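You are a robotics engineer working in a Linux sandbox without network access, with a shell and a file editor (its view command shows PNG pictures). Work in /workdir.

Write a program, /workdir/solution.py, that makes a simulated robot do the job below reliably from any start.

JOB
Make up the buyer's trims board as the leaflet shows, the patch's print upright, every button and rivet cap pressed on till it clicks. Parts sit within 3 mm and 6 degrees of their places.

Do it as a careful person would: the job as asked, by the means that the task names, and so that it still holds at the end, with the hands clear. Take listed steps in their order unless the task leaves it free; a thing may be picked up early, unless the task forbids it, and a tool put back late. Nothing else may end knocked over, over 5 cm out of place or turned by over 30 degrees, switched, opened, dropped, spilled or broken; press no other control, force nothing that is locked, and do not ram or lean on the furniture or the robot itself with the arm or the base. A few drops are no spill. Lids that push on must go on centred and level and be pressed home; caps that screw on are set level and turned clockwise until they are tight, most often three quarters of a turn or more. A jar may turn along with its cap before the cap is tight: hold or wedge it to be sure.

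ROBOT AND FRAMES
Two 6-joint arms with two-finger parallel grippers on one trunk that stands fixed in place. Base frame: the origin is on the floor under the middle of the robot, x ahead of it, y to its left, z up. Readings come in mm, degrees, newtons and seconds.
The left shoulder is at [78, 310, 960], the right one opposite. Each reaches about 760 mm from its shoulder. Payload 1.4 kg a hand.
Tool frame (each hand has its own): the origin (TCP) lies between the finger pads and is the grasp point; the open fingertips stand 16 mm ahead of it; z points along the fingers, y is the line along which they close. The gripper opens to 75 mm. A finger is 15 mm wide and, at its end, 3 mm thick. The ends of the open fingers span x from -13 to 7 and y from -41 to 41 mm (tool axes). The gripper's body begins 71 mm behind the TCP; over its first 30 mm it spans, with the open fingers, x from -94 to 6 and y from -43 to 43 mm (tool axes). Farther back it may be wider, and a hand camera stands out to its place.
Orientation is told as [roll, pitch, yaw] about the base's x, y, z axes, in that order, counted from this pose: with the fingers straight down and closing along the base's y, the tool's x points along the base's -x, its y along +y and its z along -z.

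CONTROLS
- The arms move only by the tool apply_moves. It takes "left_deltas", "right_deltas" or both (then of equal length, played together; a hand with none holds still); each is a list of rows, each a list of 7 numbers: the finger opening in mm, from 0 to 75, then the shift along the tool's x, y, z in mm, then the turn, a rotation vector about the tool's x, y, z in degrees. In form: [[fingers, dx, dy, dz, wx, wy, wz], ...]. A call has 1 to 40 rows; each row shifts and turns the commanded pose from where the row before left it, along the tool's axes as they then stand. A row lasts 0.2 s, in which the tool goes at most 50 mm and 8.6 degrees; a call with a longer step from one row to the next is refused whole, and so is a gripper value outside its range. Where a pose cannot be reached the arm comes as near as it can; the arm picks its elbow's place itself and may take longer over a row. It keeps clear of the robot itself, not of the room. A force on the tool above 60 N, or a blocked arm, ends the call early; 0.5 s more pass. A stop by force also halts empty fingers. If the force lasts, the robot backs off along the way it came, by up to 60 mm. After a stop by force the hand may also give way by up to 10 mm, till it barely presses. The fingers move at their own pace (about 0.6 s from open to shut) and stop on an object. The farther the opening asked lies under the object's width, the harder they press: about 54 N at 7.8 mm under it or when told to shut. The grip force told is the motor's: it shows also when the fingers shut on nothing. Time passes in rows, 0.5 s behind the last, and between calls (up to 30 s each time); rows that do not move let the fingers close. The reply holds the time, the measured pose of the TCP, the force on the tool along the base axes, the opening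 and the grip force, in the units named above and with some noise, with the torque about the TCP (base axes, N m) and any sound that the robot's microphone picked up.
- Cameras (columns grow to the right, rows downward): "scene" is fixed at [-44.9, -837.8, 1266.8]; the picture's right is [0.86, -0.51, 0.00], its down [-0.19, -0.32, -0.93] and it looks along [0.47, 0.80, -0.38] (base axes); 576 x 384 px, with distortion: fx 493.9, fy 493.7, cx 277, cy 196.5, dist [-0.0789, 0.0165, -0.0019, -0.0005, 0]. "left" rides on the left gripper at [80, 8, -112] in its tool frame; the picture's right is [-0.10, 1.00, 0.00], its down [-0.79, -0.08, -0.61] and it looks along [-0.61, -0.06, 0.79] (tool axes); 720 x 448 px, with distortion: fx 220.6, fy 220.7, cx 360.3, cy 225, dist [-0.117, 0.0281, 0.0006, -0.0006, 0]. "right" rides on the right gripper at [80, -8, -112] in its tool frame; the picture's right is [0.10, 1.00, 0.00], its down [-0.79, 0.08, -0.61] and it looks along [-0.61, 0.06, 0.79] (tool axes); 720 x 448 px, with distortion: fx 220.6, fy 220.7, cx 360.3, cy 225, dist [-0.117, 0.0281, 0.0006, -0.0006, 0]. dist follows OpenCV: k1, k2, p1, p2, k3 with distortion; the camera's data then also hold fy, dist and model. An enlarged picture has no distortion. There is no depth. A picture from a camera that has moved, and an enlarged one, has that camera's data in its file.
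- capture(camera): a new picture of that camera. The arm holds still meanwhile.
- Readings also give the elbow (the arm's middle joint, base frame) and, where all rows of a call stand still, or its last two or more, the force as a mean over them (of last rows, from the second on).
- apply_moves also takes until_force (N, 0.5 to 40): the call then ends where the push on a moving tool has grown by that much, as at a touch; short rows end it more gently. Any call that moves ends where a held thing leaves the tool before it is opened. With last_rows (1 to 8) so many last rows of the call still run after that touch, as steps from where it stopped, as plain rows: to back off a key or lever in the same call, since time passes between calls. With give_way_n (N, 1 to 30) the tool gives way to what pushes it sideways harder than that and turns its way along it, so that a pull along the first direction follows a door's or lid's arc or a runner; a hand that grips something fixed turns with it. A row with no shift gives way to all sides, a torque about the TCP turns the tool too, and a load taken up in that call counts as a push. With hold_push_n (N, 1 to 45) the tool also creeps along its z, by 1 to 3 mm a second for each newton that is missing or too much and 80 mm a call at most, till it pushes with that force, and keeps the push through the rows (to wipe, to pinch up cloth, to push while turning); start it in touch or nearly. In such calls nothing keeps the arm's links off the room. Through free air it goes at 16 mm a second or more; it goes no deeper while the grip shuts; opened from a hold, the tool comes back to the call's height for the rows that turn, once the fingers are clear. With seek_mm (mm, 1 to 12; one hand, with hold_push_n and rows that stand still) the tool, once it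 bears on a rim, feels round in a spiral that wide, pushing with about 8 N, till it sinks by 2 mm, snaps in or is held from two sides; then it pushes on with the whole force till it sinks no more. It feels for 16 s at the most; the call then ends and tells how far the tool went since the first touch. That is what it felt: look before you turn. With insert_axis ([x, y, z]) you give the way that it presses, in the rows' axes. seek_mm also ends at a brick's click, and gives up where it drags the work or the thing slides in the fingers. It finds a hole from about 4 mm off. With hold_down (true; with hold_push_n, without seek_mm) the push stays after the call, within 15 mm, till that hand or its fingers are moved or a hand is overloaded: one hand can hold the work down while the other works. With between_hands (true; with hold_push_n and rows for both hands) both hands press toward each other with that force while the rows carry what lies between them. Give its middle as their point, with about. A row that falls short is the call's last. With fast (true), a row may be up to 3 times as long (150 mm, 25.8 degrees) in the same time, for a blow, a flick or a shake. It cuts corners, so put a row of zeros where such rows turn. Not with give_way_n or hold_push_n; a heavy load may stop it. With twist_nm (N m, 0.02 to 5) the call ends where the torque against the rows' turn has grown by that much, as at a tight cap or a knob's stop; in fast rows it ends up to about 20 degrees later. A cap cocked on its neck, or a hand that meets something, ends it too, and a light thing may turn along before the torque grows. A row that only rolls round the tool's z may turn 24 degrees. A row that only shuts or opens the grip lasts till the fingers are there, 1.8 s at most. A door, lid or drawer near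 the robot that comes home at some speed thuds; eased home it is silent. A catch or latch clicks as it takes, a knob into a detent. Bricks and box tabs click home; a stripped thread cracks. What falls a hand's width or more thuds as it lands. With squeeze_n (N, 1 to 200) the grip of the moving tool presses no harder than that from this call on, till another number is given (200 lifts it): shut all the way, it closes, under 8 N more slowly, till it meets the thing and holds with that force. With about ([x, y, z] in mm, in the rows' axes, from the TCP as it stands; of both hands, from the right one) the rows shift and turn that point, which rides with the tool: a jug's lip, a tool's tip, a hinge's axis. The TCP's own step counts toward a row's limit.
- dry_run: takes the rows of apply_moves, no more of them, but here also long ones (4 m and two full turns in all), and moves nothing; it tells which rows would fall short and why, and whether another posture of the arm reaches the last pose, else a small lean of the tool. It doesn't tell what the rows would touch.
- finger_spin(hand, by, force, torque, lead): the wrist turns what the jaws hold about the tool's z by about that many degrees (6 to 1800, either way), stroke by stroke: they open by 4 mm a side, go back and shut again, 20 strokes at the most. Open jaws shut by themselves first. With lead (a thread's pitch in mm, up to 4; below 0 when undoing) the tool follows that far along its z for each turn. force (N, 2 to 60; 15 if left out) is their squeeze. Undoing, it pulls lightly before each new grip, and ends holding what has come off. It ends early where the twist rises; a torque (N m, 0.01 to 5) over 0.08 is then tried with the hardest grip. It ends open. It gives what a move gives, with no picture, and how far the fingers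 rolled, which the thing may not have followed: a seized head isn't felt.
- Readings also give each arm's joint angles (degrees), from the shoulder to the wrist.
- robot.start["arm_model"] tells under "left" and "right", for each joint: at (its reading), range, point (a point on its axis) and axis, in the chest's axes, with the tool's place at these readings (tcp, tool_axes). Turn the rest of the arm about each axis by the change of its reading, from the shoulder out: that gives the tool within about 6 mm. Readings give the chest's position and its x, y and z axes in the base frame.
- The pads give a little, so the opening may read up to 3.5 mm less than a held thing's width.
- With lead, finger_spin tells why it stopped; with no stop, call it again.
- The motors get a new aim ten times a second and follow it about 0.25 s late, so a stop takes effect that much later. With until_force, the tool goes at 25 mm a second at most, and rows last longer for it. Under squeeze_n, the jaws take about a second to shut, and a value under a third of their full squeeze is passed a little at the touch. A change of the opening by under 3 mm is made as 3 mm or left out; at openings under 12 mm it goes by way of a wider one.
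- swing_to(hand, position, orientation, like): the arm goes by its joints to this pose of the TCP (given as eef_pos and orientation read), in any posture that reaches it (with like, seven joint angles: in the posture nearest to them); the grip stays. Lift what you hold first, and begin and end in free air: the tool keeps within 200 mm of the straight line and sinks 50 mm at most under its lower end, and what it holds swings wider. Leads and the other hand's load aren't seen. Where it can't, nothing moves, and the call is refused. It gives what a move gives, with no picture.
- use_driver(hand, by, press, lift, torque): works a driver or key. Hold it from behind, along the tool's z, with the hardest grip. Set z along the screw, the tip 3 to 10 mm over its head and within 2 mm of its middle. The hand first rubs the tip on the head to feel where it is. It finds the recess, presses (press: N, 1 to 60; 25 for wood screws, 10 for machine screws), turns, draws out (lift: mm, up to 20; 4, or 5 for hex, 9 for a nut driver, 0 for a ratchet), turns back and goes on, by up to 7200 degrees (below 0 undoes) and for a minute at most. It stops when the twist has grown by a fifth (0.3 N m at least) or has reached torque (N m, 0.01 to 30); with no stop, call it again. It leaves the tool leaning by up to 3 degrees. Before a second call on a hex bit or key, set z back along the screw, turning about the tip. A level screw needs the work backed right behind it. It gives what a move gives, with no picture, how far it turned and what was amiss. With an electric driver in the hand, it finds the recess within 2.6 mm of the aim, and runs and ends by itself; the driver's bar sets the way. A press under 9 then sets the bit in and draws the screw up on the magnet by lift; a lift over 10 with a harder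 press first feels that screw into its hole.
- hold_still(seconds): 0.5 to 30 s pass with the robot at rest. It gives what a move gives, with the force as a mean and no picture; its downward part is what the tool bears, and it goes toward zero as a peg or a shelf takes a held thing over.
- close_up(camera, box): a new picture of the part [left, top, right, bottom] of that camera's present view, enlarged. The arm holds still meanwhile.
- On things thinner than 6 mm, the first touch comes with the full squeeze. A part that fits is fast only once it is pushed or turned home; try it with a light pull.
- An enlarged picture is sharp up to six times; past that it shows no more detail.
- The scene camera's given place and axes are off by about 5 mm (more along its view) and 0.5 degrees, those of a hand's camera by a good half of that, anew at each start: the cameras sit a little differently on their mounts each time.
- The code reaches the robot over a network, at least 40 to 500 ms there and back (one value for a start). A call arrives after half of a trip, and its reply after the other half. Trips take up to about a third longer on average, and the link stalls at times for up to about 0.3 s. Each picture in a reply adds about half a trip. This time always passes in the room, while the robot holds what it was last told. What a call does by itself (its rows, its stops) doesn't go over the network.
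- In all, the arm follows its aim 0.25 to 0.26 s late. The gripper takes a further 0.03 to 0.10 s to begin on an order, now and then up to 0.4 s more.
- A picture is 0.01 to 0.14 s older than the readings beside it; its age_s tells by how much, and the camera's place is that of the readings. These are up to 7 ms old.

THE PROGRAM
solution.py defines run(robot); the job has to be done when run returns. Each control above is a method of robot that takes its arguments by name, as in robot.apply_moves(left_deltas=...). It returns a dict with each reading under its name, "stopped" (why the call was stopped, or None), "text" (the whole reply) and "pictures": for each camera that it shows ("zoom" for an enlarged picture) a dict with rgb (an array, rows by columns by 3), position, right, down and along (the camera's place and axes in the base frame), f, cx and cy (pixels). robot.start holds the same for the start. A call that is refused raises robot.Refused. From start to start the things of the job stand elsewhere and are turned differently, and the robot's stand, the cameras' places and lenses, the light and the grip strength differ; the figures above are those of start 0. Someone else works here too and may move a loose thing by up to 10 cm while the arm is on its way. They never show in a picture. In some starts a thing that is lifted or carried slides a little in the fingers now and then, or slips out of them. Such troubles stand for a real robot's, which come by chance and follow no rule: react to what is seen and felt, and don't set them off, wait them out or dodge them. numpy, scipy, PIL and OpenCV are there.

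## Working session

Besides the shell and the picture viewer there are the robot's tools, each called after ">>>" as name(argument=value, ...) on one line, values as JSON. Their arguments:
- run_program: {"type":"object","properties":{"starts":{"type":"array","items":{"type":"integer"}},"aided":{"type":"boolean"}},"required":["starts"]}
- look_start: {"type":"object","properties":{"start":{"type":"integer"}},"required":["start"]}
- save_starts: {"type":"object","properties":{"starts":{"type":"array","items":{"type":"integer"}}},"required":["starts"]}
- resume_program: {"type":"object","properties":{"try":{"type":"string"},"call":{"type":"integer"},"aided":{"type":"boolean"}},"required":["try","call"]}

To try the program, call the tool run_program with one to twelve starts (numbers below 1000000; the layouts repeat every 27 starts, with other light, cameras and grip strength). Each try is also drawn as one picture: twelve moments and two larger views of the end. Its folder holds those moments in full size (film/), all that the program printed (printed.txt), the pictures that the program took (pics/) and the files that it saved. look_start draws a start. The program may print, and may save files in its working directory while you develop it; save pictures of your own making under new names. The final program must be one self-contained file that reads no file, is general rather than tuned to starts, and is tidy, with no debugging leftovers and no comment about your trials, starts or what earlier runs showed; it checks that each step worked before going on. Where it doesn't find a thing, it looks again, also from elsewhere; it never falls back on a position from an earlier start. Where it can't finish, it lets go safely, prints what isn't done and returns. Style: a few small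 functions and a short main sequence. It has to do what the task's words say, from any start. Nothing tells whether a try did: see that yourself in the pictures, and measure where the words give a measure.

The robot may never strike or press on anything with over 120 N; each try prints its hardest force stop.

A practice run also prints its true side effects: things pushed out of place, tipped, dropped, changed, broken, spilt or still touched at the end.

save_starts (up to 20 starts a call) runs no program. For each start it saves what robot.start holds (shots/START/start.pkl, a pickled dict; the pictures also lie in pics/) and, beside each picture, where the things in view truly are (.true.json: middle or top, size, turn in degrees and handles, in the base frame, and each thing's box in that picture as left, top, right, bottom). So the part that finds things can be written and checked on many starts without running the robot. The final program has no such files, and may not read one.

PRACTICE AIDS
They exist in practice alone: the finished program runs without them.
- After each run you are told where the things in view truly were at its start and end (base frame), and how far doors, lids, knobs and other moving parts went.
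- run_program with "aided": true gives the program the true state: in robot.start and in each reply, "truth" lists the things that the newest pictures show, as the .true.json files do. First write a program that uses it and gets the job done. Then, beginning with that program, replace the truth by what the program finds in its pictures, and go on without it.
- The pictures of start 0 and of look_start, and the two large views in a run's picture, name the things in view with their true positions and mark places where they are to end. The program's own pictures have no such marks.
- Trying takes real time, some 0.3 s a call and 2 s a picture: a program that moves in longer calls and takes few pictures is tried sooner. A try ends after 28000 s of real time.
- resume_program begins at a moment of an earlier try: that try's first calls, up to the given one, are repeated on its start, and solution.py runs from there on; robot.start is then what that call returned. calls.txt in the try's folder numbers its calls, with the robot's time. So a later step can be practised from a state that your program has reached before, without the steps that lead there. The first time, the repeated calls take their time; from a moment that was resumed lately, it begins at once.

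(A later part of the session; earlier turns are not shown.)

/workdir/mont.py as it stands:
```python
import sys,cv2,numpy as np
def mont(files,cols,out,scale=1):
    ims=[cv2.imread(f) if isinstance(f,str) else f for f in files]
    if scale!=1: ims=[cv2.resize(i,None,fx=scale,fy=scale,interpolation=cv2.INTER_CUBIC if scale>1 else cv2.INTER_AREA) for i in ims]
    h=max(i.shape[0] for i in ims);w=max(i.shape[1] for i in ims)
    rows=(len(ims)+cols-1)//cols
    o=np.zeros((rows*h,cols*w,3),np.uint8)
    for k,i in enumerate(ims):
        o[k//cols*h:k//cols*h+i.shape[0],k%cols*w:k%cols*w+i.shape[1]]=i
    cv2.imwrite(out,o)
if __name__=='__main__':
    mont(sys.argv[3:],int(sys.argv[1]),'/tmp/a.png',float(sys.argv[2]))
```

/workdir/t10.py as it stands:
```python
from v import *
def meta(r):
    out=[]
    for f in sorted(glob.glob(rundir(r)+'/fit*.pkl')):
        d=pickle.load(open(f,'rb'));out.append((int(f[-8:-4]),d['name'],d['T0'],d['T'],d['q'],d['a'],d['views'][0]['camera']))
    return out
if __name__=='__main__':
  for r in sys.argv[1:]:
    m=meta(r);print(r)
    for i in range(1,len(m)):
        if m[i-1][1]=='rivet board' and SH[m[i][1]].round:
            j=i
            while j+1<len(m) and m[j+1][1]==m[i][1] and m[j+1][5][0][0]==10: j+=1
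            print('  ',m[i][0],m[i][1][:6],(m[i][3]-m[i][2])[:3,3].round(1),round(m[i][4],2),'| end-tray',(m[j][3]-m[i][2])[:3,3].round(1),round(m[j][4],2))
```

>>> run_program(starts=[301,302,303,304,305,306,307,308,309,310,311,312])

```text
start 301: the program ran to its end; ended at 1244 s after 707 calls; force stops 0; side effects: none; picture: runs/053_start301/film.png
truly, at the start (base frame, mm): trims board middle [438.0, 222.0, 762.0], turned -87.0 degrees; button fly sample middle [367.0, 599.0, 762.0], turned -110.0 degrees; zip sample middle [345.0, 538.0, 764.0], turned -110.0 degrees; waistband patch middle [365.0, 441.0, 762.0], turned -110.0 degrees; pocket sample middle [280.0, 473.0, 762.0], turned -110.0 degrees; sample spool middle [473.0, 22.0, 770.0], turned -72.0 degrees; sample spool middle [520.0, -120.0, 770.0], turned -72.0 degrees; fly button middle [400.0, -107.0, 766.0], turned -72.0 degrees; fly button middle [369.0, -12.0, 766.0], turned -72.0 degrees; fly button middle [415.0, -154.0, 766.0], turned -72.0 degrees; fly button middle [384.0, -59.0, 766.0], turned -72.0 degrees; rivet cap middle [421.0, 5.0, 765.0], turned -72.0 degrees; rivet board middle [449.0, -64.0, 753.0], turned -72.0 degrees; sample rest middle [338.0, 519.0, 752.0], turned -110.0 degrees; leaflet middle [676.0, 333.0, 876.0], turned -84.0 degrees
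truly, at the end (base frame, mm): trims board middle [441.0, 223.0, 762.0], turned -86.0 degrees; button fly sample middle [440.0, 316.0, 757.0], turned -86.0 degrees; zip sample middle [445.0, 264.0, 759.0], turned -86.0 degrees; waistband patch middle [499.0, 171.0, 757.0], turned -86.0 degrees; pocket sample middle [411.0, 199.0, 757.0], turned -86.0 degrees; sample spool middle [442.0, 131.0, 773.0], turned -63.0 degrees; sample spool middle [394.0, 128.0, 773.0], turned -43.0 degrees; fly button middle [495.0, 321.0, 765.0], turned -18.0 degrees; fly button middle [459.0, 318.0, 765.0], turned -23.0 degrees; fly button middle [423.0, 316.0, 765.0], turned -17.0 degrees; fly button middle [387.0, 313.0, 765.0], turned -20.0 degrees; rivet cap middle [512.0, 268.0, 764.0], turned -39.0 degrees; rivet cap middle [378.0, 259.0, 764.0], turned -37.0 degrees; rivet cap middle [498.0, 200.0, 764.0], turned -40.0 degrees; rivet cap middle [436.0, 219.0, 764.0], turned -42.0 degrees; rivet cap middle [438.0, 181.0, 764.0], turned -53.0 degrees
The board is made up.

start 302: the program ran to its end; ended at 1472 s after 895 calls; force stops 0; side effects: none; picture: runs/053_start302/film.png
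truly, at the start (base frame, mm): trims board middle [501.0, 56.0, 767.0], turned -78.0 degrees; button fly sample middle [394.0, 443.0, 767.0], turned -65.0 degrees; zip sample middle [422.0, 384.0, 769.0], turned -65.0 degrees; waistband patch middle [505.0, 330.0, 767.0], turned -65.0 degrees; pocket sample middle [421.0, 291.0, 767.0], turned -65.0 degrees; sample spool middle [598.0, -148.0, 775.0], turned -66.0 degrees; sample spool middle [659.0, -285.0, 775.0], turned -66.0 degrees; fly button middle [538.0, -285.0, 770.0], turned -66.0 degrees; fly button middle [498.0, -193.0, 770.0], turned -66.0 degrees; fly button middle [559.0, -330.0, 770.0], turned -66.0 degrees; fly button middle [518.0, -239.0, 770.0], turned -66.0 degrees; sample rest middle [430.0, 366.0, 756.0], turned -65.0 degrees; leaflet middle [726.0, 152.0, 880.0], turned -83.0 degrees
truly, at the end (base frame, mm): trims board middle [423.0, 84.0, 767.0], turned -78.0 degrees; button fly sample middle [409.0, 177.0, 762.0], turned -78.0 degrees; zip sample middle [420.0, 124.0, 764.0], turned -78.0 degrees; waistband patch middle [488.0, 41.0, 762.0], turned -78.0 degrees; pocket sample middle [397.0, 56.0, 762.0], turned -78.0 degrees; sample spool middle [436.0, -8.0, 778.0], turned -41.0 degrees; sample spool middle [389.0, -18.0, 778.0], turned -26.0 degrees; fly button middle [461.0, 188.0, 769.0], turned -15.0 degrees; fly button middle [426.0, 181.0, 769.0], turned -25.0 degrees; fly button middle [391.0, 173.0, 769.0], turned -2.0 degrees; fly button middle [356.0, 165.0, 769.0], turned -13.0 degrees; rivet cap middle [486.0, 138.0, 768.0], turned -29.0 degrees; rivet cap middle [355.0, 110.0, 768.0], turned -17.0 degrees; rivet cap middle [482.0, 70.0, 768.0], turned -30.0 degrees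; rivet cap middle [495.0, 14.0, 768.0], turned -30.0 degrees; rivet cap middle [418.0, 80.0, 768.0], turned -21.0 degrees
The board is made up.

start 303: the program ran to its end; ended at 1289 s after 819 calls; force stops 0; side effects: none; picture: runs/053_start303/film.png
truly, at the start (base frame, mm): trims board middle [520.0, 43.0, 760.0], turned 147.0 degrees; button fly sample middle [581.0, 398.0, 760.0], turned -113.0 degrees; zip sample middle [555.0, 338.0, 762.0], turned -113.0 degrees; waistband patch middle [571.0, 240.0, 760.0], turned -113.0 degrees; pocket sample middle [484.0, 277.0, 760.0], turned -113.0 degrees; sample spool middle [441.0, -151.0, 768.0], turned -87.0 degrees; sample spool middle [450.0, -300.0, 768.0], turned -87.0 degrees; fly button middle [337.0, -257.0, 764.0], turned -87.0 degrees; fly button middle [331.0, -157.0, 764.0], turned -87.0 degrees; fly button middle [340.0, -307.0, 764.0], turned -87.0 degrees; fly button middle [334.0, -207.0, 764.0], turned -87.0 degrees; rivet cap middle [386.0, -154.0, 763.0], turned -87.0 degrees; rivet cap middle [389.0, -204.0, 763.0], turned -87.0 degrees; rivet cap middle [392.0, -254.0, 763.0], turned -87.0 degrees; rivet cap middle [395.0, -304.0, 763.0], turned -87.0 degrees; rivet cap middle [444.0, -201.0, 763.0], turned -87.0 degrees
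truly, at the end (base frame, mm): trims board middle [503.0, 58.0, 760.0], turned 138.0 degrees; button fly sample middle [568.0, -9.0, 755.0], turned 138.0 degrees; zip sample middle [529.0, 28.0, 757.0], turned 138.0 degrees; waistband patch middle [425.0, 54.0, 755.0], turned 138.0 degrees; pocket sample middle [504.0, 93.0, 755.0], turned 139.0 degrees; sample spool middle [438.0, 124.0, 771.0], turned -65.0 degrees; sample spool middle [471.0, 160.0, 771.0], turned -42.0 degrees; fly button middle [533.0, -49.0, 763.0], turned -78.0 degrees; fly button middle [557.0, -22.0, 763.0], turned -93.0 degrees; fly button middle [581.0, 5.0, 763.0], turned -52.0 degrees; fly button middle [605.0, 31.0, 763.0], turned -61.0 degrees; rivet cap middle [485.0, -23.0, 762.0], turned -85.0 degrees; rivet cap middle [574.0, 77.0, 762.0], turned -73.0 degrees; rivet cap middle [447.0, 35.0, 762.0], turned -61.0 degrees; rivet cap middle [404.0, 73.0, 762.0], turned -47.0 degrees; rivet cap middle [505.0, 65.0, 762.0], turned -74.0 degrees
The board is made up.

start 304: the program ran to its end; ended at 1590 s after 1019 calls; force stops 0; side effects: none; picture: runs/053_start304/film.png
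truly, at the start (base frame, mm): trims board middle [531.0, 94.0, 753.0], turned -95.0 degrees; button fly sample middle [561.0, 466.0, 753.0], turned -84.0 degrees; zip sample middle [568.0, 402.0, 755.0], turned -84.0 degrees; waistband patch middle [629.0, 324.0, 753.0], turned -84.0 degrees; pocket sample middle [535.0, 314.0, 753.0], turned -84.0 degrees; sample spool middle [586.0, -131.0, 761.0], turned -115.0 degrees; sample spool middle [523.0, -267.0, 761.0], turned -115.0 degrees; fly button middle [444.0, -175.0, 756.0], turned -115.0 degrees; fly button middle [486.0, -85.0, 756.0], turned -115.0 degrees; fly button middle [423.0, -221.0, 756.0], turned -115.0 degrees; fly button middle [465.0, -130.0, 756.0], turned -115.0 degrees; sample rest middle [570.0, 382.0, 742.0], turned -84.0 degrees; seat bush middle [593.0, 605.0, 747.0], turned -95.0 degrees
truly, at the end (base frame, mm): trims board middle [538.0, 91.0, 753.0], turned -74.0 degrees; button fly sample middle [518.0, 182.0, 748.0], turned -74.0 degrees; zip sample middle [532.0, 130.0, 750.0], turned -74.0 degrees; waistband patch middle [605.0, 52.0, 748.0], turned -74.0 degrees; pocket sample middle [516.0, 63.0, 748.0], turned -77.0 degrees; sample spool middle [556.0, 1.0, 764.0], turned -67.0 degrees; sample spool middle [510.0, -13.0, 764.0], turned -46.0 degrees; fly button middle [570.0, 198.0, 755.0], turned -56.0 degrees; fly button middle [536.0, 188.0, 755.0], turned -66.0 degrees; fly button middle [501.0, 178.0, 755.0], turned -45.0 degrees; fly button middle [466.0, 168.0, 755.0], turned -52.0 degrees; rivet cap middle [597.0, 149.0, 754.0], turned -63.0 degrees; rivet cap middle [468.0, 113.0, 754.0], turned -48.0 degrees; rivet cap middle [598.0, 80.0, 754.0], turned -53.0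 degrees; rivet cap middle [613.0, 25.0, 754.0], turned -54.0 degrees; rivet cap middle [533.0, 86.0, 754.0], turned -61.0 degrees
The board is made up.

start 305: the program ran to its end; ended at 1620 s after 968 calls; force stops 0; side effects: none; picture: runs/053_start305/film.png
truly, at the start (base frame, mm): trims board middle [431.0, 125.0, 763.0], turned 167.0 degrees; button fly sample middle [561.0, 480.0, 763.0], turned -100.0 degrees; zip sample middle [550.0, 416.0, 765.0], turned -100.0 degrees; waistband patch middle [587.0, 325.0, 763.0], turned -100.0 degrees; pocket sample middle [494.0, 341.0, 763.0], turned -100.0 degrees; sample spool middle [560.0, -99.0, 771.0], turned -119.0 degrees; sample spool middle [488.0, -231.0, 771.0], turned -119.0 degrees; fly button middle [416.0, -134.0, 766.0], turned -119.0 degrees; fly button middle [463.0, -46.0, 766.0], turned -119.0 degrees; fly button middle [392.0, -178.0, 766.0], turned -119.0 degrees; fly button middle [439.0, -90.0, 766.0], turned -119.0 degrees; rivet cap middle [440.0, -204.0, 765.0], turned -119.0 degrees; rivet board middle [480.0, -141.0, 754.0], turned -119.0 degrees; sample rest middle [546.0, 396.0, 753.0], turned -100.0 degrees
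truly, at the end (base frame, mm): trims board middle [430.0, 129.0, 763.0], turned 169.0 degrees; button fly sample middle [520.0, 105.0, 758.0], turned 169.0 degrees; zip sample middle [467.0, 115.0, 760.0], turned 169.0 degrees; waistband patch middle [365.0, 85.0, 758.0], turned 169.0 degrees; pocket sample middle [414.0, 163.0, 758.0], turned 170.0 degrees; sample spool middle [340.0, 152.0, 774.0], turned -81.0 degrees; sample spool middle [349.0, 199.0, 774.0], turned -63.0 degrees; fly button middle [510.0, 52.0, 766.0], turned -104.0 degrees; fly button middle [517.0, 87.0, 766.0], turned -108.0 degrees; fly button middle [524.0, 122.0, 766.0], turned -95.0 degrees; fly button middle [531.0, 158.0, 766.0], turned -93.0 degrees; rivet cap middle [455.0, 49.0, 765.0], turned -98.0 degrees; rivet cap middle [481.0, 181.0, 765.0], turned -89.0 degrees; rivet cap middle [393.0, 80.0, 765.0], turned -84.0 degrees; rivet cap middle [337.0, 91.0, 765.0], turned -70.0 degrees; rivet cap middle [428.0, 135.0, 765.0], turned -83.0 degrees
The board is made up.

start 306: the program ran to its end; ended at 1491 s after 900 calls; force stops 0; side effects: none; picture: runs/053_start306/film.png
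truly, at the start (base frame, mm): trims board middle [352.0, -28.0, 750.0], turned 79.0 degrees; button fly sample middle [540.0, 347.0, 750.0], turned -91.0 degrees; zip sample middle [539.0, 282.0, 752.0], turned -91.0 degrees; waistband patch middle [589.0, 197.0, 750.0], turned -91.0 degrees; pocket sample middle [496.0, 199.0, 750.0], turned -91.0 degrees; sample spool middle [444.0, -244.0, 758.0], turned -110.0 degrees; sample spool middle [394.0, -385.0, 758.0], turned -110.0 degrees; fly button middle [307.0, -301.0, 753.0], turned -110.0 degrees; fly button middle [341.0, -207.0, 753.0], turned -110.0 degrees; fly button middle [290.0, -348.0, 753.0], turned -110.0 degrees; fly button middle [324.0, -254.0, 753.0], turned -110.0 degrees; rivet cap middle [376.0, -273.0, 752.0], turned -110.0 degrees; rivet cap middle [359.0, -320.0, 752.0], turned -110.0 degrees; rivet cap middle [342.0, -367.0, 752.0], turned -110.0 degrees; rivet board middle [372.0, -298.0, 741.0], turned -110.0 degrees; sample rest middle [538.0, 262.0, 739.0], turned -91.0 degrees
truly, at the end (base frame, mm): trims board middle [353.0, -28.0, 750.0], turned 79.0 degrees; button fly sample middle [330.0, -119.0, 745.0], turned 79.0 degrees; zip sample middle [340.0, -65.0, 747.0], turned 79.0 degrees; waistband patch middle [309.0, 37.0, 745.0], turned 79.0 degrees; pocket sample middle [388.0, -12.0, 745.0], turned 79.0 degrees; sample spool middle [375.0, 62.0, 761.0], turned -70.0 degrees; sample spool middle [424.0, 53.0, 761.0], turned -55.0 degrees; fly button middle [277.0, -109.0, 753.0], turned -68.0 degrees; fly button middle [312.0, -116.0, 753.0], turned -87.0 degrees; fly button middle [348.0, -122.0, 753.0], turned -66.0 degrees; fly button middle [383.0, -129.0, 753.0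], turned -92.0 degrees; rivet cap middle [274.0, -54.0, 752.0], turned -75.0 degrees; rivet cap middle [406.0, -78.0, 752.0], turned -79.0 degrees; rivet cap middle [304.0, 9.0, 752.0], turned -53.0 degrees; rivet cap middle [314.0, 65.0, 752.0], turned -34.0 degrees; rivet cap middle [360.0, -26.0, 752.0], turned -62.0 degrees
The board is made up.

start 307: the program ran to its end; ended at 1372 s after 901 calls; force stops 0; side effects: none; picture: runs/053_start307/film.png
truly, at the start (base frame, mm): trims board middle [544.0, -24.0, 763.0], turned -105.0 degrees; button fly sample middle [630.0, 327.0, 763.0], turned -108.0 degrees; zip sample middle [610.0, 265.0, 765.0], turned -108.0 degrees; waistband patch middle [633.0, 169.0, 763.0], turned -108.0 degrees; pocket sample middle [543.0, 199.0, 763.0], turned -108.0 degrees; sample spool middle [543.0, -277.0, 771.0], turned -116.0 degrees; sample spool middle [478.0, -413.0, 771.0], turned -116.0 degrees; fly button middle [401.0, -320.0, 766.0], turned -116.0 degrees; fly button middle [444.0, -230.0, 766.0], turned -116.0 degrees; fly button middle [379.0, -365.0, 766.0], turned -116.0 degrees; fly button middle [422.0, -275.0, 766.0], turned -116.0 degrees; rivet cap middle [450.0, -344.0, 765.0], turned -116.0 degrees; rivet cap middle [429.0, -389.0, 765.0], turned -116.0 degrees; rivet board middle [466.0, -323.0, 754.0], turned -116.0 degrees; sample rest middle [603.0, 246.0, 752.0], turned -108.0 degrees
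truly, at the end (base frame, mm): trims board middle [523.0, -22.0, 763.0], turned -109.0 degrees; button fly sample middle [557.0, 65.0, 758.0], turned -109.0 degrees; zip sample middle [540.0, 14.0, 760.0], turned -109.0 degrees; waistband patch middle [557.0, -92.0, 758.0], turned -109.0 degrees; pocket sample middle [487.0, -33.0, 758.0], turned -110.0 degrees; sample spool middle [488.0, -107.0, 774.0], turned -94.0 degrees; sample spool middle [443.0, -91.0, 774.0], turned -69.0 degrees; fly button middle [609.0, 49.0, 765.0], turned -77.0 degrees; fly button middle [575.0, 60.0, 765.0], turned -87.0 degrees; fly button middle [541.0, 71.0, 765.0], turned -61.0 degrees; fly button middle [507.0, 83.0, 765.0], turned -76.0 degrees; rivet cap middle [605.0, -7.0, 764.0], turned -92.0 degrees; rivet cap middle [478.0, 36.0, 764.0], turned -71.0 degrees; rivet cap middle [566.0, -64.0, 764.0], turned -78.0 degrees; rivet cap middle [548.0, -118.0, 764.0], turned -78.0 degrees; rivet cap middle [516.0, -22.0, 764.0], turned -76.0 degrees
The board is made up.

start 308: the program ran to its end; ended at 1427 s after 904 calls; force stops 0; side effects: none; picture: runs/053_start308/film.png
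truly, at the start (base frame, mm): trims board middle [451.0, 104.0, 760.0], turned -176.0 degrees; button fly sample middle [531.0, 466.0, 760.0], turned -65.0 degrees; zip sample middle [558.0, 407.0, 762.0], turned -65.0 degrees; waistband patch middle [640.0, 352.0, 760.0], turned -65.0 degrees; pocket sample middle [558.0, 314.0, 760.0], turned -65.0 degrees; sample spool middle [480.0, -99.0, 768.0], turned -99.0 degrees; sample spool middle [456.0, -247.0, 768.0], turned -99.0 degrees; fly button middle [355.0, -180.0, 763.0], turned -99.0 degrees; fly button middle [371.0, -81.0, 763.0], turned -99.0 degrees; fly button middle [347.0, -229.0, 763.0], turned -99.0 degrees; fly button middle [363.0, -130.0, 763.0], turned -99.0 degrees; rivet cap middle [426.0, -90.0, 762.0], turned -99.0 degrees; rivet cap middle [418.0, -139.0, 762.0], turned -99.0 degrees; rivet cap middle [409.0, -189.0, 762.0], turned -99.0 degrees; rivet cap middle [401.0, -238.0, 762.0], turned -99.0 degrees; rivet cap middle [464.0, -197.0, 762.0], turned -99.0 degrees
truly, at the end (base frame, mm): trims board middle [502.0, 87.0, 760.0], turned -172.0 degrees; button fly sample middle [595.0, 95.0, 755.0], turned -172.0 degrees; zip sample middle [542.0, 87.0, 757.0], turned -172.0 degrees; waistband patch middle [454.0, 26.0, 755.0], turned -172.0 degrees; pocket sample middle [477.0, 112.0, 755.0], turned -172.0 degrees; sample spool middle [410.0, 80.0, 771.0], turned -70.0 degrees; sample spool middle [403.0, 127.0, 771.0], turned -49.0 degrees; fly button middle [603.0, 40.0, 763.0], turned -83.0 degrees; fly button middle [598.0, 76.0, 763.0], turned -76.0 degrees; fly button middle [594.0, 112.0, 763.0], turned -61.0 degrees; fly button middle [589.0, 147.0, 763.0], turned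 -66.0 degrees; rivet cap middle [552.0, 20.0, 762.0], turned -94.0 degrees; rivet cap middle [533.0, 153.0, 762.0], turned -74.0 degrees; rivet cap middle [483.0, 29.0, 762.0], turned -72.0 degrees; rivet cap middle [427.0, 21.0, 763.0], turned -58.0 degrees; rivet cap middle [498.0, 93.0, 762.0], turned -74.0 degrees
The board is made up.

start 309: the program ran to its end; ended at 1915 s after 1014 calls; force stops 0; side effects: none; picture: runs/053_start309/film.png
truly, at the start (base frame, mm): trims board middle [562.0, -124.0, 765.0], turned -97.0 degrees; button fly sample middle [668.0, 257.0, 765.0], turned -134.0 degrees; zip sample middle [622.0, 210.0, 767.0], turned -134.0 degrees; waistband patch middle [600.0, 114.0, 765.0], turned -134.0 degrees; pocket sample middle [536.0, 177.0, 765.0], turned -134.0 degrees; sample spool middle [540.0, -364.0, 773.0], turned -121.0 degrees; sample spool middle [463.0, -493.0, 773.0], turned -121.0 degrees; fly button middle [394.0, -394.0, 768.0], turned -121.0 degrees; fly button middle [445.0, -308.0, 768.0], turned -121.0 degrees; fly button middle [369.0, -437.0, 768.0], turned -121.0 degrees; fly button middle [419.0, -351.0, 768.0], turned -121.0 degrees; rivet board middle [458.0, -403.0, 756.0], turned -121.0 degrees
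truly, at the end (base frame, mm): trims board middle [553.0, -130.0, 765.0], turned -103.0 degrees; button fly sample middle [580.0, -41.0, 760.0], turned -103.0 degrees; zip sample middle [569.0, -93.0, 762.0], turned -103.0 degrees; waistband patch middle [594.0, -196.0, 760.0], turned -103.0 degrees; pocket sample middle [518.0, -145.0, 760.0], turned -103.0 degrees; sample spool middle [526.0, -218.0, 776.0], turned -86.0 degrees; sample spool middle [479.0, -207.0, 776.0], turned -59.0 degrees; fly button middle [633.0, -53.0, 767.0], turned -67.0 degrees; fly button middle [598.0, -44.0, 767.0], turned -79.0 degrees; fly button middle [563.0, -36.0, 767.0], turned -51.0 degrees; fly button middle [528.0, -28.0, 767.0], turned -65.0 degrees; rivet cap middle [634.0, -108.0, 766.0], turned -82.0 degrees; rivet cap middle [503.0, -77.0, 766.0], turned -63.0 degrees; rivet cap middle [601.0, -169.0, 766.0], turned -72.0 degrees; rivet cap middle [588.0, -224.0, 766.0], turned -65.0 degrees; rivet cap middle [547.0, -132.0, 766.0], turned -75.0 degrees
The board is made up.

start 310: the program ran to its end; ended at 1394 s after 789 calls; force stops 0; side effects: none; picture: runs/053_start310/film.png
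truly, at the start (base frame, mm): trims board middle [502.0, 105.0, 762.0], turned -87.0 degrees; button fly sample middle [542.0, 484.0, 762.0], turned -127.0 degrees; zip sample middle [503.0, 433.0, 764.0], turned -127.0 degrees; waistband patch middle [493.0, 335.0, 762.0], turned -127.0 degrees; pocket sample middle [422.0, 390.0, 762.0], turned -127.0 degrees; sample spool middle [576.0, -143.0, 770.0], turned -112.0 degrees; sample spool middle [520.0, -282.0, 770.0], turned -112.0 degrees; fly button middle [436.0, -195.0, 766.0], turned -112.0 degrees; fly button middle [474.0, -102.0, 766.0], turned -112.0 degrees; fly button middle [418.0, -241.0, 766.0], turned -112.0 degrees; fly button middle [455.0, -148.0, 766.0], turned -112.0 degrees; rivet board middle [501.0, -194.0, 753.0], turned -112.0 degrees
truly, at the end (base frame, mm): trims board middle [497.0, 101.0, 762.0], turned -91.0 degrees; button fly sample middle [505.0, 194.0, 757.0], turned -91.0 degrees; zip sample middle [503.0, 140.0, 759.0], turned -91.0 degrees; waistband patch middle [550.0, 43.0, 757.0], turned -91.0 degrees; pocket sample middle [466.0, 80.0, 757.0], turned -93.0 degrees; sample spool middle [489.0, 9.0, 773.0], turned -95.0 degrees; sample spool middle [441.0, 10.0, 773.0], turned -77.0 degrees; fly button middle [559.0, 193.0, 765.0], turned -79.0 degrees; fly button middle [523.0, 194.0, 765.0], turned -87.0 degrees; fly button middle [487.0, 195.0, 765.0], turned -68.0 degrees; fly button middle [451.0, 196.0, 765.0], turned -76.0 degrees; rivet cap middle [571.0, 139.0, 764.0], turned -89.0 degrees; rivet cap middle [437.0, 142.0, 764.0], turned -74.0 degrees; rivet cap middle [551.0, 73.0, 764.0], turned -85.0 degrees; rivet cap middle [550.0, 16.0, 764.0], turned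 -82.0 degrees; rivet cap middle [491.0, 98.0, 764.0], turned -76.0 degrees
The board is made up.

start 311: the program ran to its end; ended at 1659 s after 1031 calls; force stops 0; side effects: none; picture: runs/053_start311/film.png
truly, at the start (base frame, mm): trims board middle [543.0, -37.0, 767.0], turned 89.0 degrees; button fly sample middle [646.0, 337.0, 767.0], turned -103.0 degrees; zip sample middle [631.0, 274.0, 769.0], turned -103.0 degrees; waistband patch middle [663.0, 180.0, 767.0], turned -103.0 degrees; pocket sample middle [570.0, 202.0, 767.0], turned -103.0 degrees; sample spool middle [541.0, -233.0, 775.0], turned -75.0 degrees; sample spool middle [580.0, -377.0, 775.0], turned -75.0 degrees; fly button middle [461.0, -358.0, 770.0], turned -75.0 degrees; fly button middle [435.0, -261.0, 770.0], turned -75.0 degrees; fly button middle [474.0, -406.0, 770.0], turned -75.0 degrees; fly button middle [448.0, -310.0, 770.0], turned -75.0 degrees; rivet board middle [512.0, -318.0, 758.0], turned -75.0 degrees
truly, at the end (base frame, mm): trims board middle [535.0, -32.0, 767.0], turned 84.0 degrees; button fly sample middle [518.0, -124.0, 762.0], turned 84.0 degrees; zip sample middle [524.0, -72.0, 764.0], turned 84.0 degrees; waistband patch middle [486.0, 28.0, 762.0], turned 85.0 degrees; pocket sample middle [569.0, -14.0, 762.0], turned 84.0 degrees; sample spool middle [550.0, 59.0, 778.0], turned -46.0 degrees; sample spool middle [598.0, 54.0, 778.0], turned -32.0 degrees; fly button middle [465.0, -119.0, 770.0], turned -41.0 degrees; fly button middle [501.0, -123.0, 770.0], turned -60.0 degrees; fly button middle [536.0, -127.0, 770.0], turned -40.0 degrees; fly button middle [572.0, -131.0, 770.0], turned -59.0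 degrees; rivet cap middle [458.0, -64.0, 769.0], turned -49.0 degrees; rivet cap middle [591.0, -79.0, 769.0], turned -54.0 degrees; rivet cap middle [483.0, 0.0, 769.0], turned -31.0 degrees; rivet cap middle [489.0, 57.0, 769.0], turned -19.0 degrees; rivet cap middle [541.0, -30.0, 769.0], turned -40.0 degrees
The board is made up.

start 312: the program ran to its end; ended at 1468 s after 883 calls; force stops 0; side effects: none; picture: runs/053_start312/film.png
truly, at the start (base frame, mm): trims board middle [425.0, 101.0, 763.0], turned 164.0 degrees; button fly sample middle [628.0, 423.0, 763.0], turned -111.0 degrees; zip sample middle [605.0, 363.0, 765.0], turned -111.0 degrees; waistband patch middle [624.0, 266.0, 763.0], turned -111.0 degrees; pocket sample middle [537.0, 298.0, 763.0], turned -111.0 degrees; sample spool middle [498.0, -107.0, 771.0], turned -110.0 degrees; sample spool middle [448.0, -248.0, 771.0], turned -110.0 degrees; fly button middle [361.0, -164.0, 767.0], turned -110.0 degrees; fly button middle [394.0, -70.0, 767.0], turned -110.0 degrees; fly button middle [344.0, -211.0, 767.0], turned -110.0 degrees; fly button middle [378.0, -117.0, 767.0], turned -110.0 degrees; rivet cap middle [446.0, -88.0, 765.0], turned -110.0 degrees; rivet cap middle [429.0, -136.0, 765.0], turned -110.0 degrees; rivet cap middle [413.0, -183.0, 765.0], turned -110.0 degrees; rivet cap middle [396.0, -230.0, 765.0], turned -110.0 degrees; rivet cap middle [481.0, -154.0, 765.0], turned -110.0 degrees
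truly, at the end (base frame, mm): trims board middle [424.0, 103.0, 763.0], turned 164.0 degrees; button fly sample middle [512.0, 70.0, 758.0], turned 163.0 degrees; zip sample middle [460.0, 86.0, 760.0], turned 164.0 degrees; waistband patch middle [357.0, 65.0, 758.0], turned 164.0 degrees; pocket sample middle [411.0, 137.0, 758.0], turned 164.0 degrees; sample spool middle [338.0, 134.0, 774.0], turned -77.0 degrees; sample spool middle [351.0, 181.0, 774.0], turned -60.0 degrees; fly button middle [498.0, 19.0, 766.0], turned -98.0 degrees; fly button middle [508.0, 53.0, 766.0], turned -90.0 degrees; fly button middle [518.0, 88.0, 766.0], turned -74.0 degrees; fly button middle [528.0, 122.0, 766.0], turned -77.0 degrees; rivet cap middle [442.0, 21.0, 765.0], turned -97.0 degrees; rivet cap middle [480.0, 150.0, 765.0], turned -81.0 degrees; rivet cap middle [383.0, 57.0, 765.0], turned -79.0 degrees; rivet cap middle [329.0, 73.0, 765.0], turned -63.0 degrees; rivet cap middle [423.0, 109.0, 765.0], turned -82.0 degrees
The board is made up.
```

```bash
cd /workdir; ls runs/053_start308 | head -20; ls runs/053_start308/film; ls runs/053_start308/pics | wc -l; head -5 runs/053_start308/calls.txt; cat fin.py; grep -c -i "snap" runs/053_start*/calls.txt
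```

```text
calls.txt
film
film.png
pics
printed.txt
solution.py
00_0s.png
01_44s.png
02_81s.png
03_143s.png
04_227s.png
05_351s.png
06_490s.png
07_680s.png
08_840s.png
09_1041s.png
10_1221s.png
11_1427s.png
632
1 1.1 s swing_to
2 1.9 s apply_moves
3 2.0 s close_up
4 2.2 s close_up
5 3.1 s swing_to
from t10 import *
out=[]
for r in sorted(sum([glob.glob(f'/workdir/runs/{a}*') for a in sys.argv[1:]],[])):
    r=os.path.basename(r);m=meta(r)
    last=max([x[0] for x in m if x[1]=='spool'],default=0)
    c=[x for x in m if x[1]=='trims board' and x[4]>.7 and x[0]>=last-1]
    if not c: continue
    x=max(c,key=lambda x:(lambda e:e[2]/length(e)+min(e[2],260)/200)(x[6][:3,3]-x[3][:3,3]))
    d=loadfit(x[0],r);v=d['views'][0]
    g=np.stack(np.meshgrid(np.arange(-130,130,.58),np.arange(100,-100,-.58)),-1)
    im=cv2.remap(v.im,np.float32(v.project(carry(d['T'],at_height(g,4)))),None,cv2.INTER_CUBIC)
    cv2.putText(im,r,(3,14),0,.5,(255,0,255),1);out.append(im[:,:,::-1])
mont(out,4,'/tmp/a.png')
runs/053_start301/calls.txt:0
runs/053_start302/calls.txt:0
runs/053_start303/calls.txt:0
runs/053_start304/calls.txt:0
runs/053_start305/calls.txt:0
runs/053_start306/calls.txt:0
runs/053_start307/calls.txt:0
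runs/053_start308/calls.txt:0
runs/053_start309/calls.txt:0
runs/053_start310/calls.txt:0
runs/053_start311/calls.txt:0
runs/053_start312/calls.txt:0
```

View /workdir/runs/053_start308/film.png

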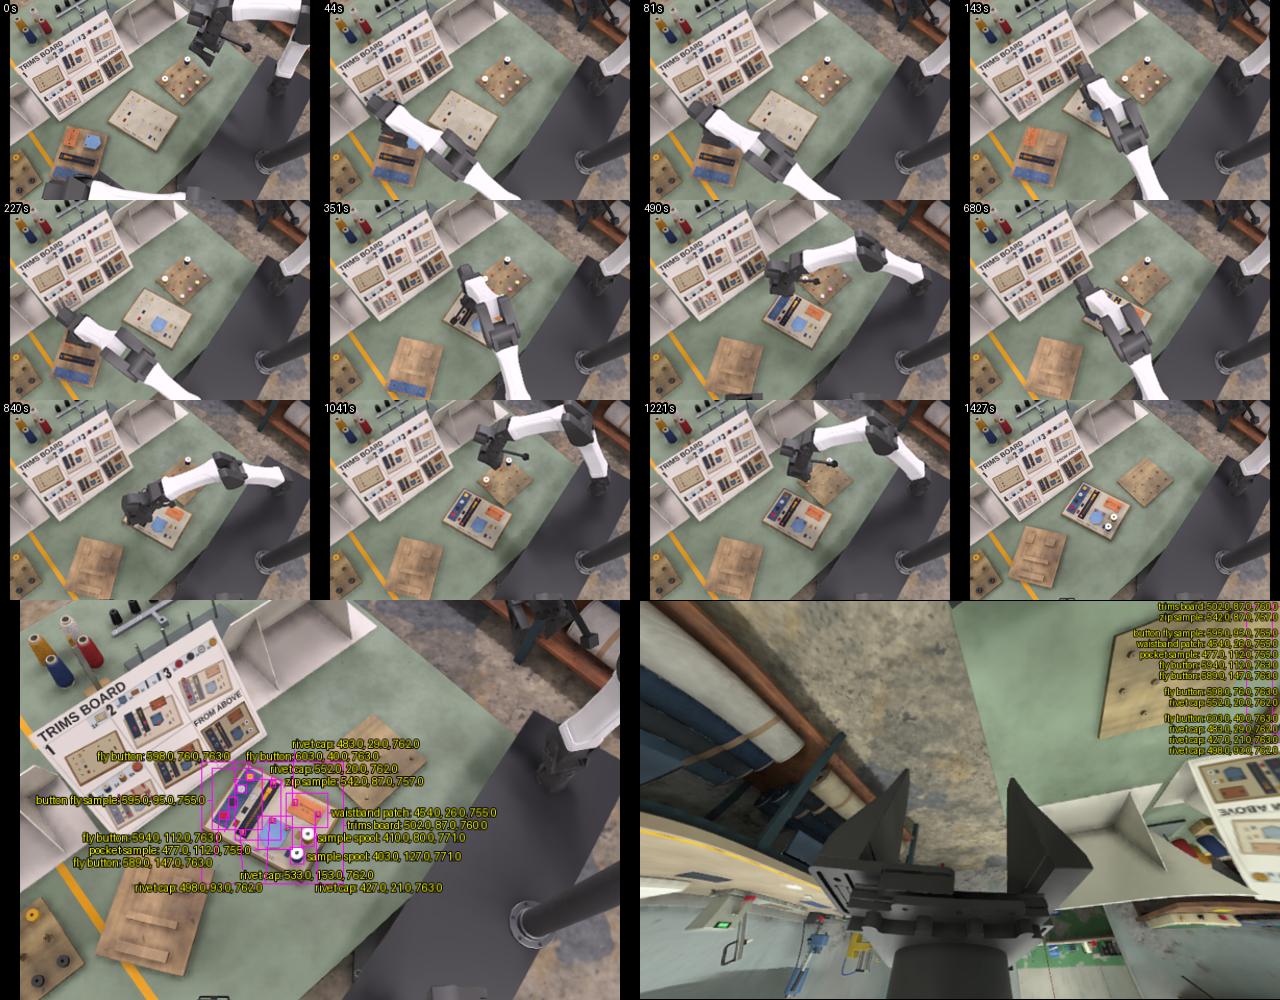

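View /workdir/runs/053_start302/film.png

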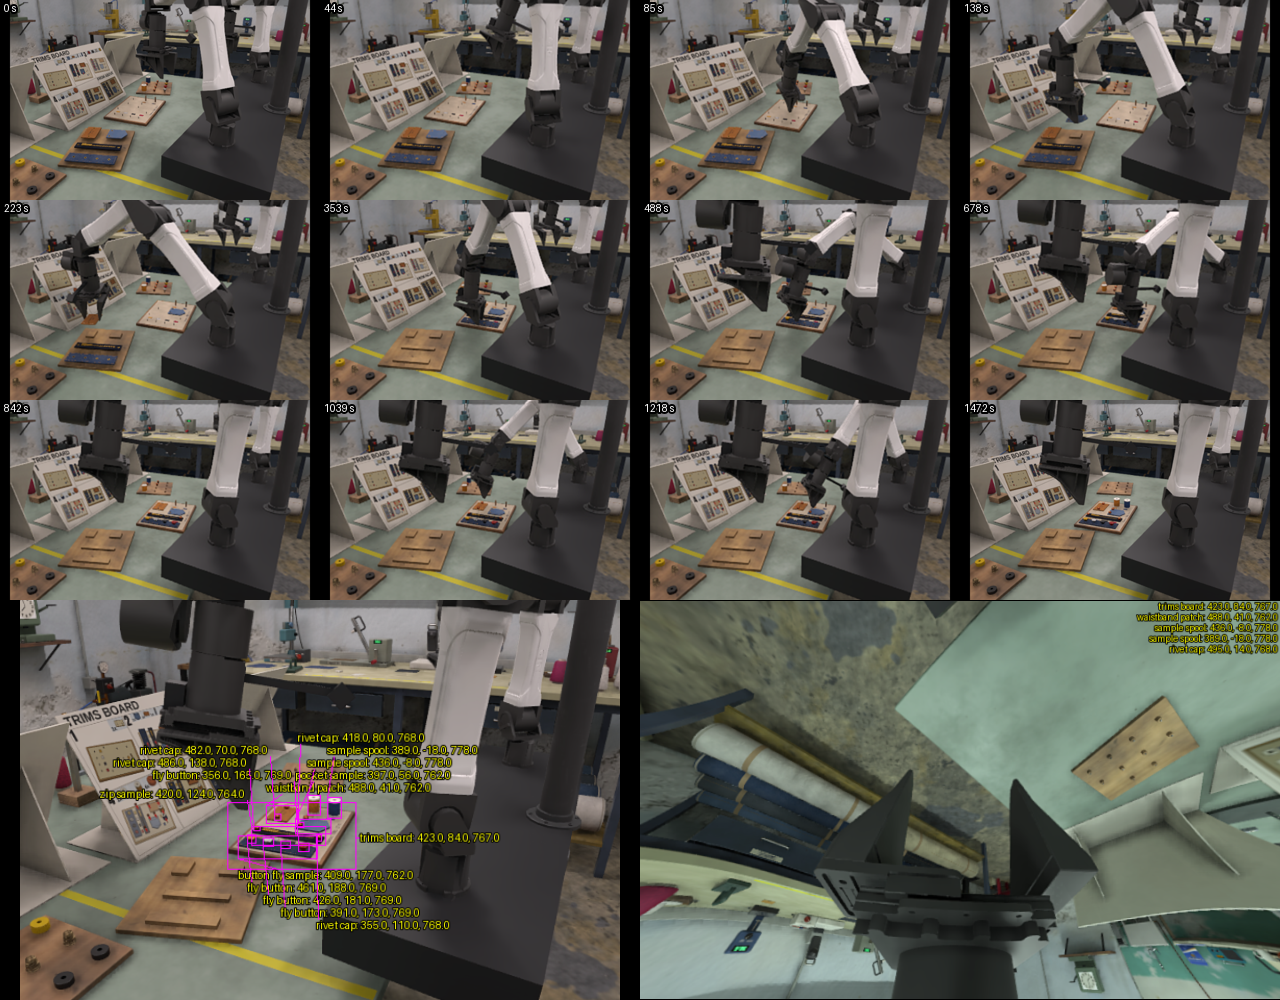

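```bash
cd /workdir && ls runs/053_start302/pics | head -8; ls runs/053_start302/pics | tail -8; sed -n 40,130p runs/053_start302/calls.txt | tr '\n' ';'; echo; tail -30 runs/053_start302/calls.txt | tr '\n' ';'; python3 mont.py 2 1 runs/053_start302/film/0[1-4]*; cp /tmp/a.png /tmp/b.png; python3 mont.py 3 0.8 runs/053_start308/film/0[0-6]* runs/053_start308/film/1*
```

```text
000_left.json
000_left.png
000_right.json
000_right.png
000_scene.json
000_scene.png
003_zoom.json
003_zoom.png
949_zoom.json
949_zoom.png
951_zoom.json
951_zoom.png
953_zoom.json
953_zoom.png
957_zoom.json
957_zoom.png
40 25.9 s close_up;41 27.7 s close_up;42 29.4 s swing_to;43 30.2 s apply_moves;44 30.4 s close_up;45 31.0 s close_up;46 31.9 s close_up;47 33.2 s swing_to;48 34.0 s apply_moves;49 35.5 s swing_to;50 36.3 s apply_moves;51 36.5 s close_up;52 37.1 s close_up;53 38.0 s close_up;54 38.3 s close_up;55 40.2 s swing_to;56 41.0 s apply_moves;57 42.9 s swing_to;58 43.7 s apply_moves;59 43.8 s close_up;60 44.1 s close_up;61 48.8 s apply_moves;62 48.9 s close_up;63 50.8 s apply_moves;64 54.6 s swing_to;65 55.4 s apply_moves;66 55.5 s close_up;67 56.7 s close_up;68 59.0 s apply_moves;69 63.2 s apply_moves;70 63.3 s close_up;71 67.3 s apply_moves;72 67.4 s close_up;73 73.0 s apply_moves;74 73.1 s close_up;75 79.0 s apply_moves;76 79.2 s close_up;77 80.3 s apply_moves;78 83.5 s apply_moves;79 85.5 s apply_moves;80 85.6 s close_up;81 87.7 s apply_moves;82 87.8 s close_up;83 89.4 s apply_moves;84 89.5 s close_up;85 91.5 s apply_moves;86 91.7 s close_up;87 93.2 s apply_moves;88 93.5 s close_up;89 95.0 s apply_moves;90 95.2 s close_up;91 96.8 s apply_moves;92 96.9 s close_up;93 98.4 s apply_moves;94 98.5 s close_up;95 100.1 s apply_moves;96 100.2 s close_up;97 102.0 s apply_moves;98 104.9 s apply_moves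;99 106.5 s apply_moves;100 107.6 s swing_to;101 108.4 s apply_moves;102 108.5 s close_up;103 110.1 s swing_to;104 111.0 s apply_moves;105 111.1 s close_up;106 111.6 s close_up;107 111.8 s close_up;108 112.0 s close_up;109 113.8 s swing_to;110 114.7 s apply_moves;111 115.9 s apply_moves;112 116.0 s close_up;113 116.2 s close_up;114 117.5 s apply_moves;115 121.3 s apply_moves;116 121.5 s close_up;117 125.6 s apply_moves;118 125.8 s close_up;119 131.1 s apply_moves;120 131.2 s close_up;121 132.4 s apply_moves;122 134.0 s apply_moves;123 135.4 s apply_moves;124 138.3 s apply_moves;125 139.6 s swing_to;126 140.5 s apply_moves;127 140.6 s close_up;128 140.8 s close_up;129 144.8 s apply_moves;130 144.9 s close_up;
866 1439.3 s apply_moves;867 1439.4 s close_up;868 1440.8 s apply_moves;869 1443.2 s apply_moves;870 1444.9 s apply_moves;871 1445.0 s close_up;872 1446.8 s apply_moves;873 1446.9 s close_up;874 1448.7 s apply_moves;875 1448.8 s close_up;876 1450.4 s apply_moves;877 1450.5 s close_up;878 1452.1 s apply_moves;879 1452.2 s close_up;880 1454.2 s apply_moves;881 1454.3 s close_up;882 1456.2 s apply_moves;883 1456.3 s close_up;884 1458.2 s apply_moves;885 1458.3 s close_up;886 1460.0 s apply_moves;887 1460.1 s close_up;888 1462.0 s apply_moves;889 1462.1 s close_up;890 1464.8 s apply_moves;891 1466.3 s apply_moves;892 1469.1 s apply_moves;893 1469.2 s close_up;894 1471.0 s swing_to;895 1471.8 s apply_moves;
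```

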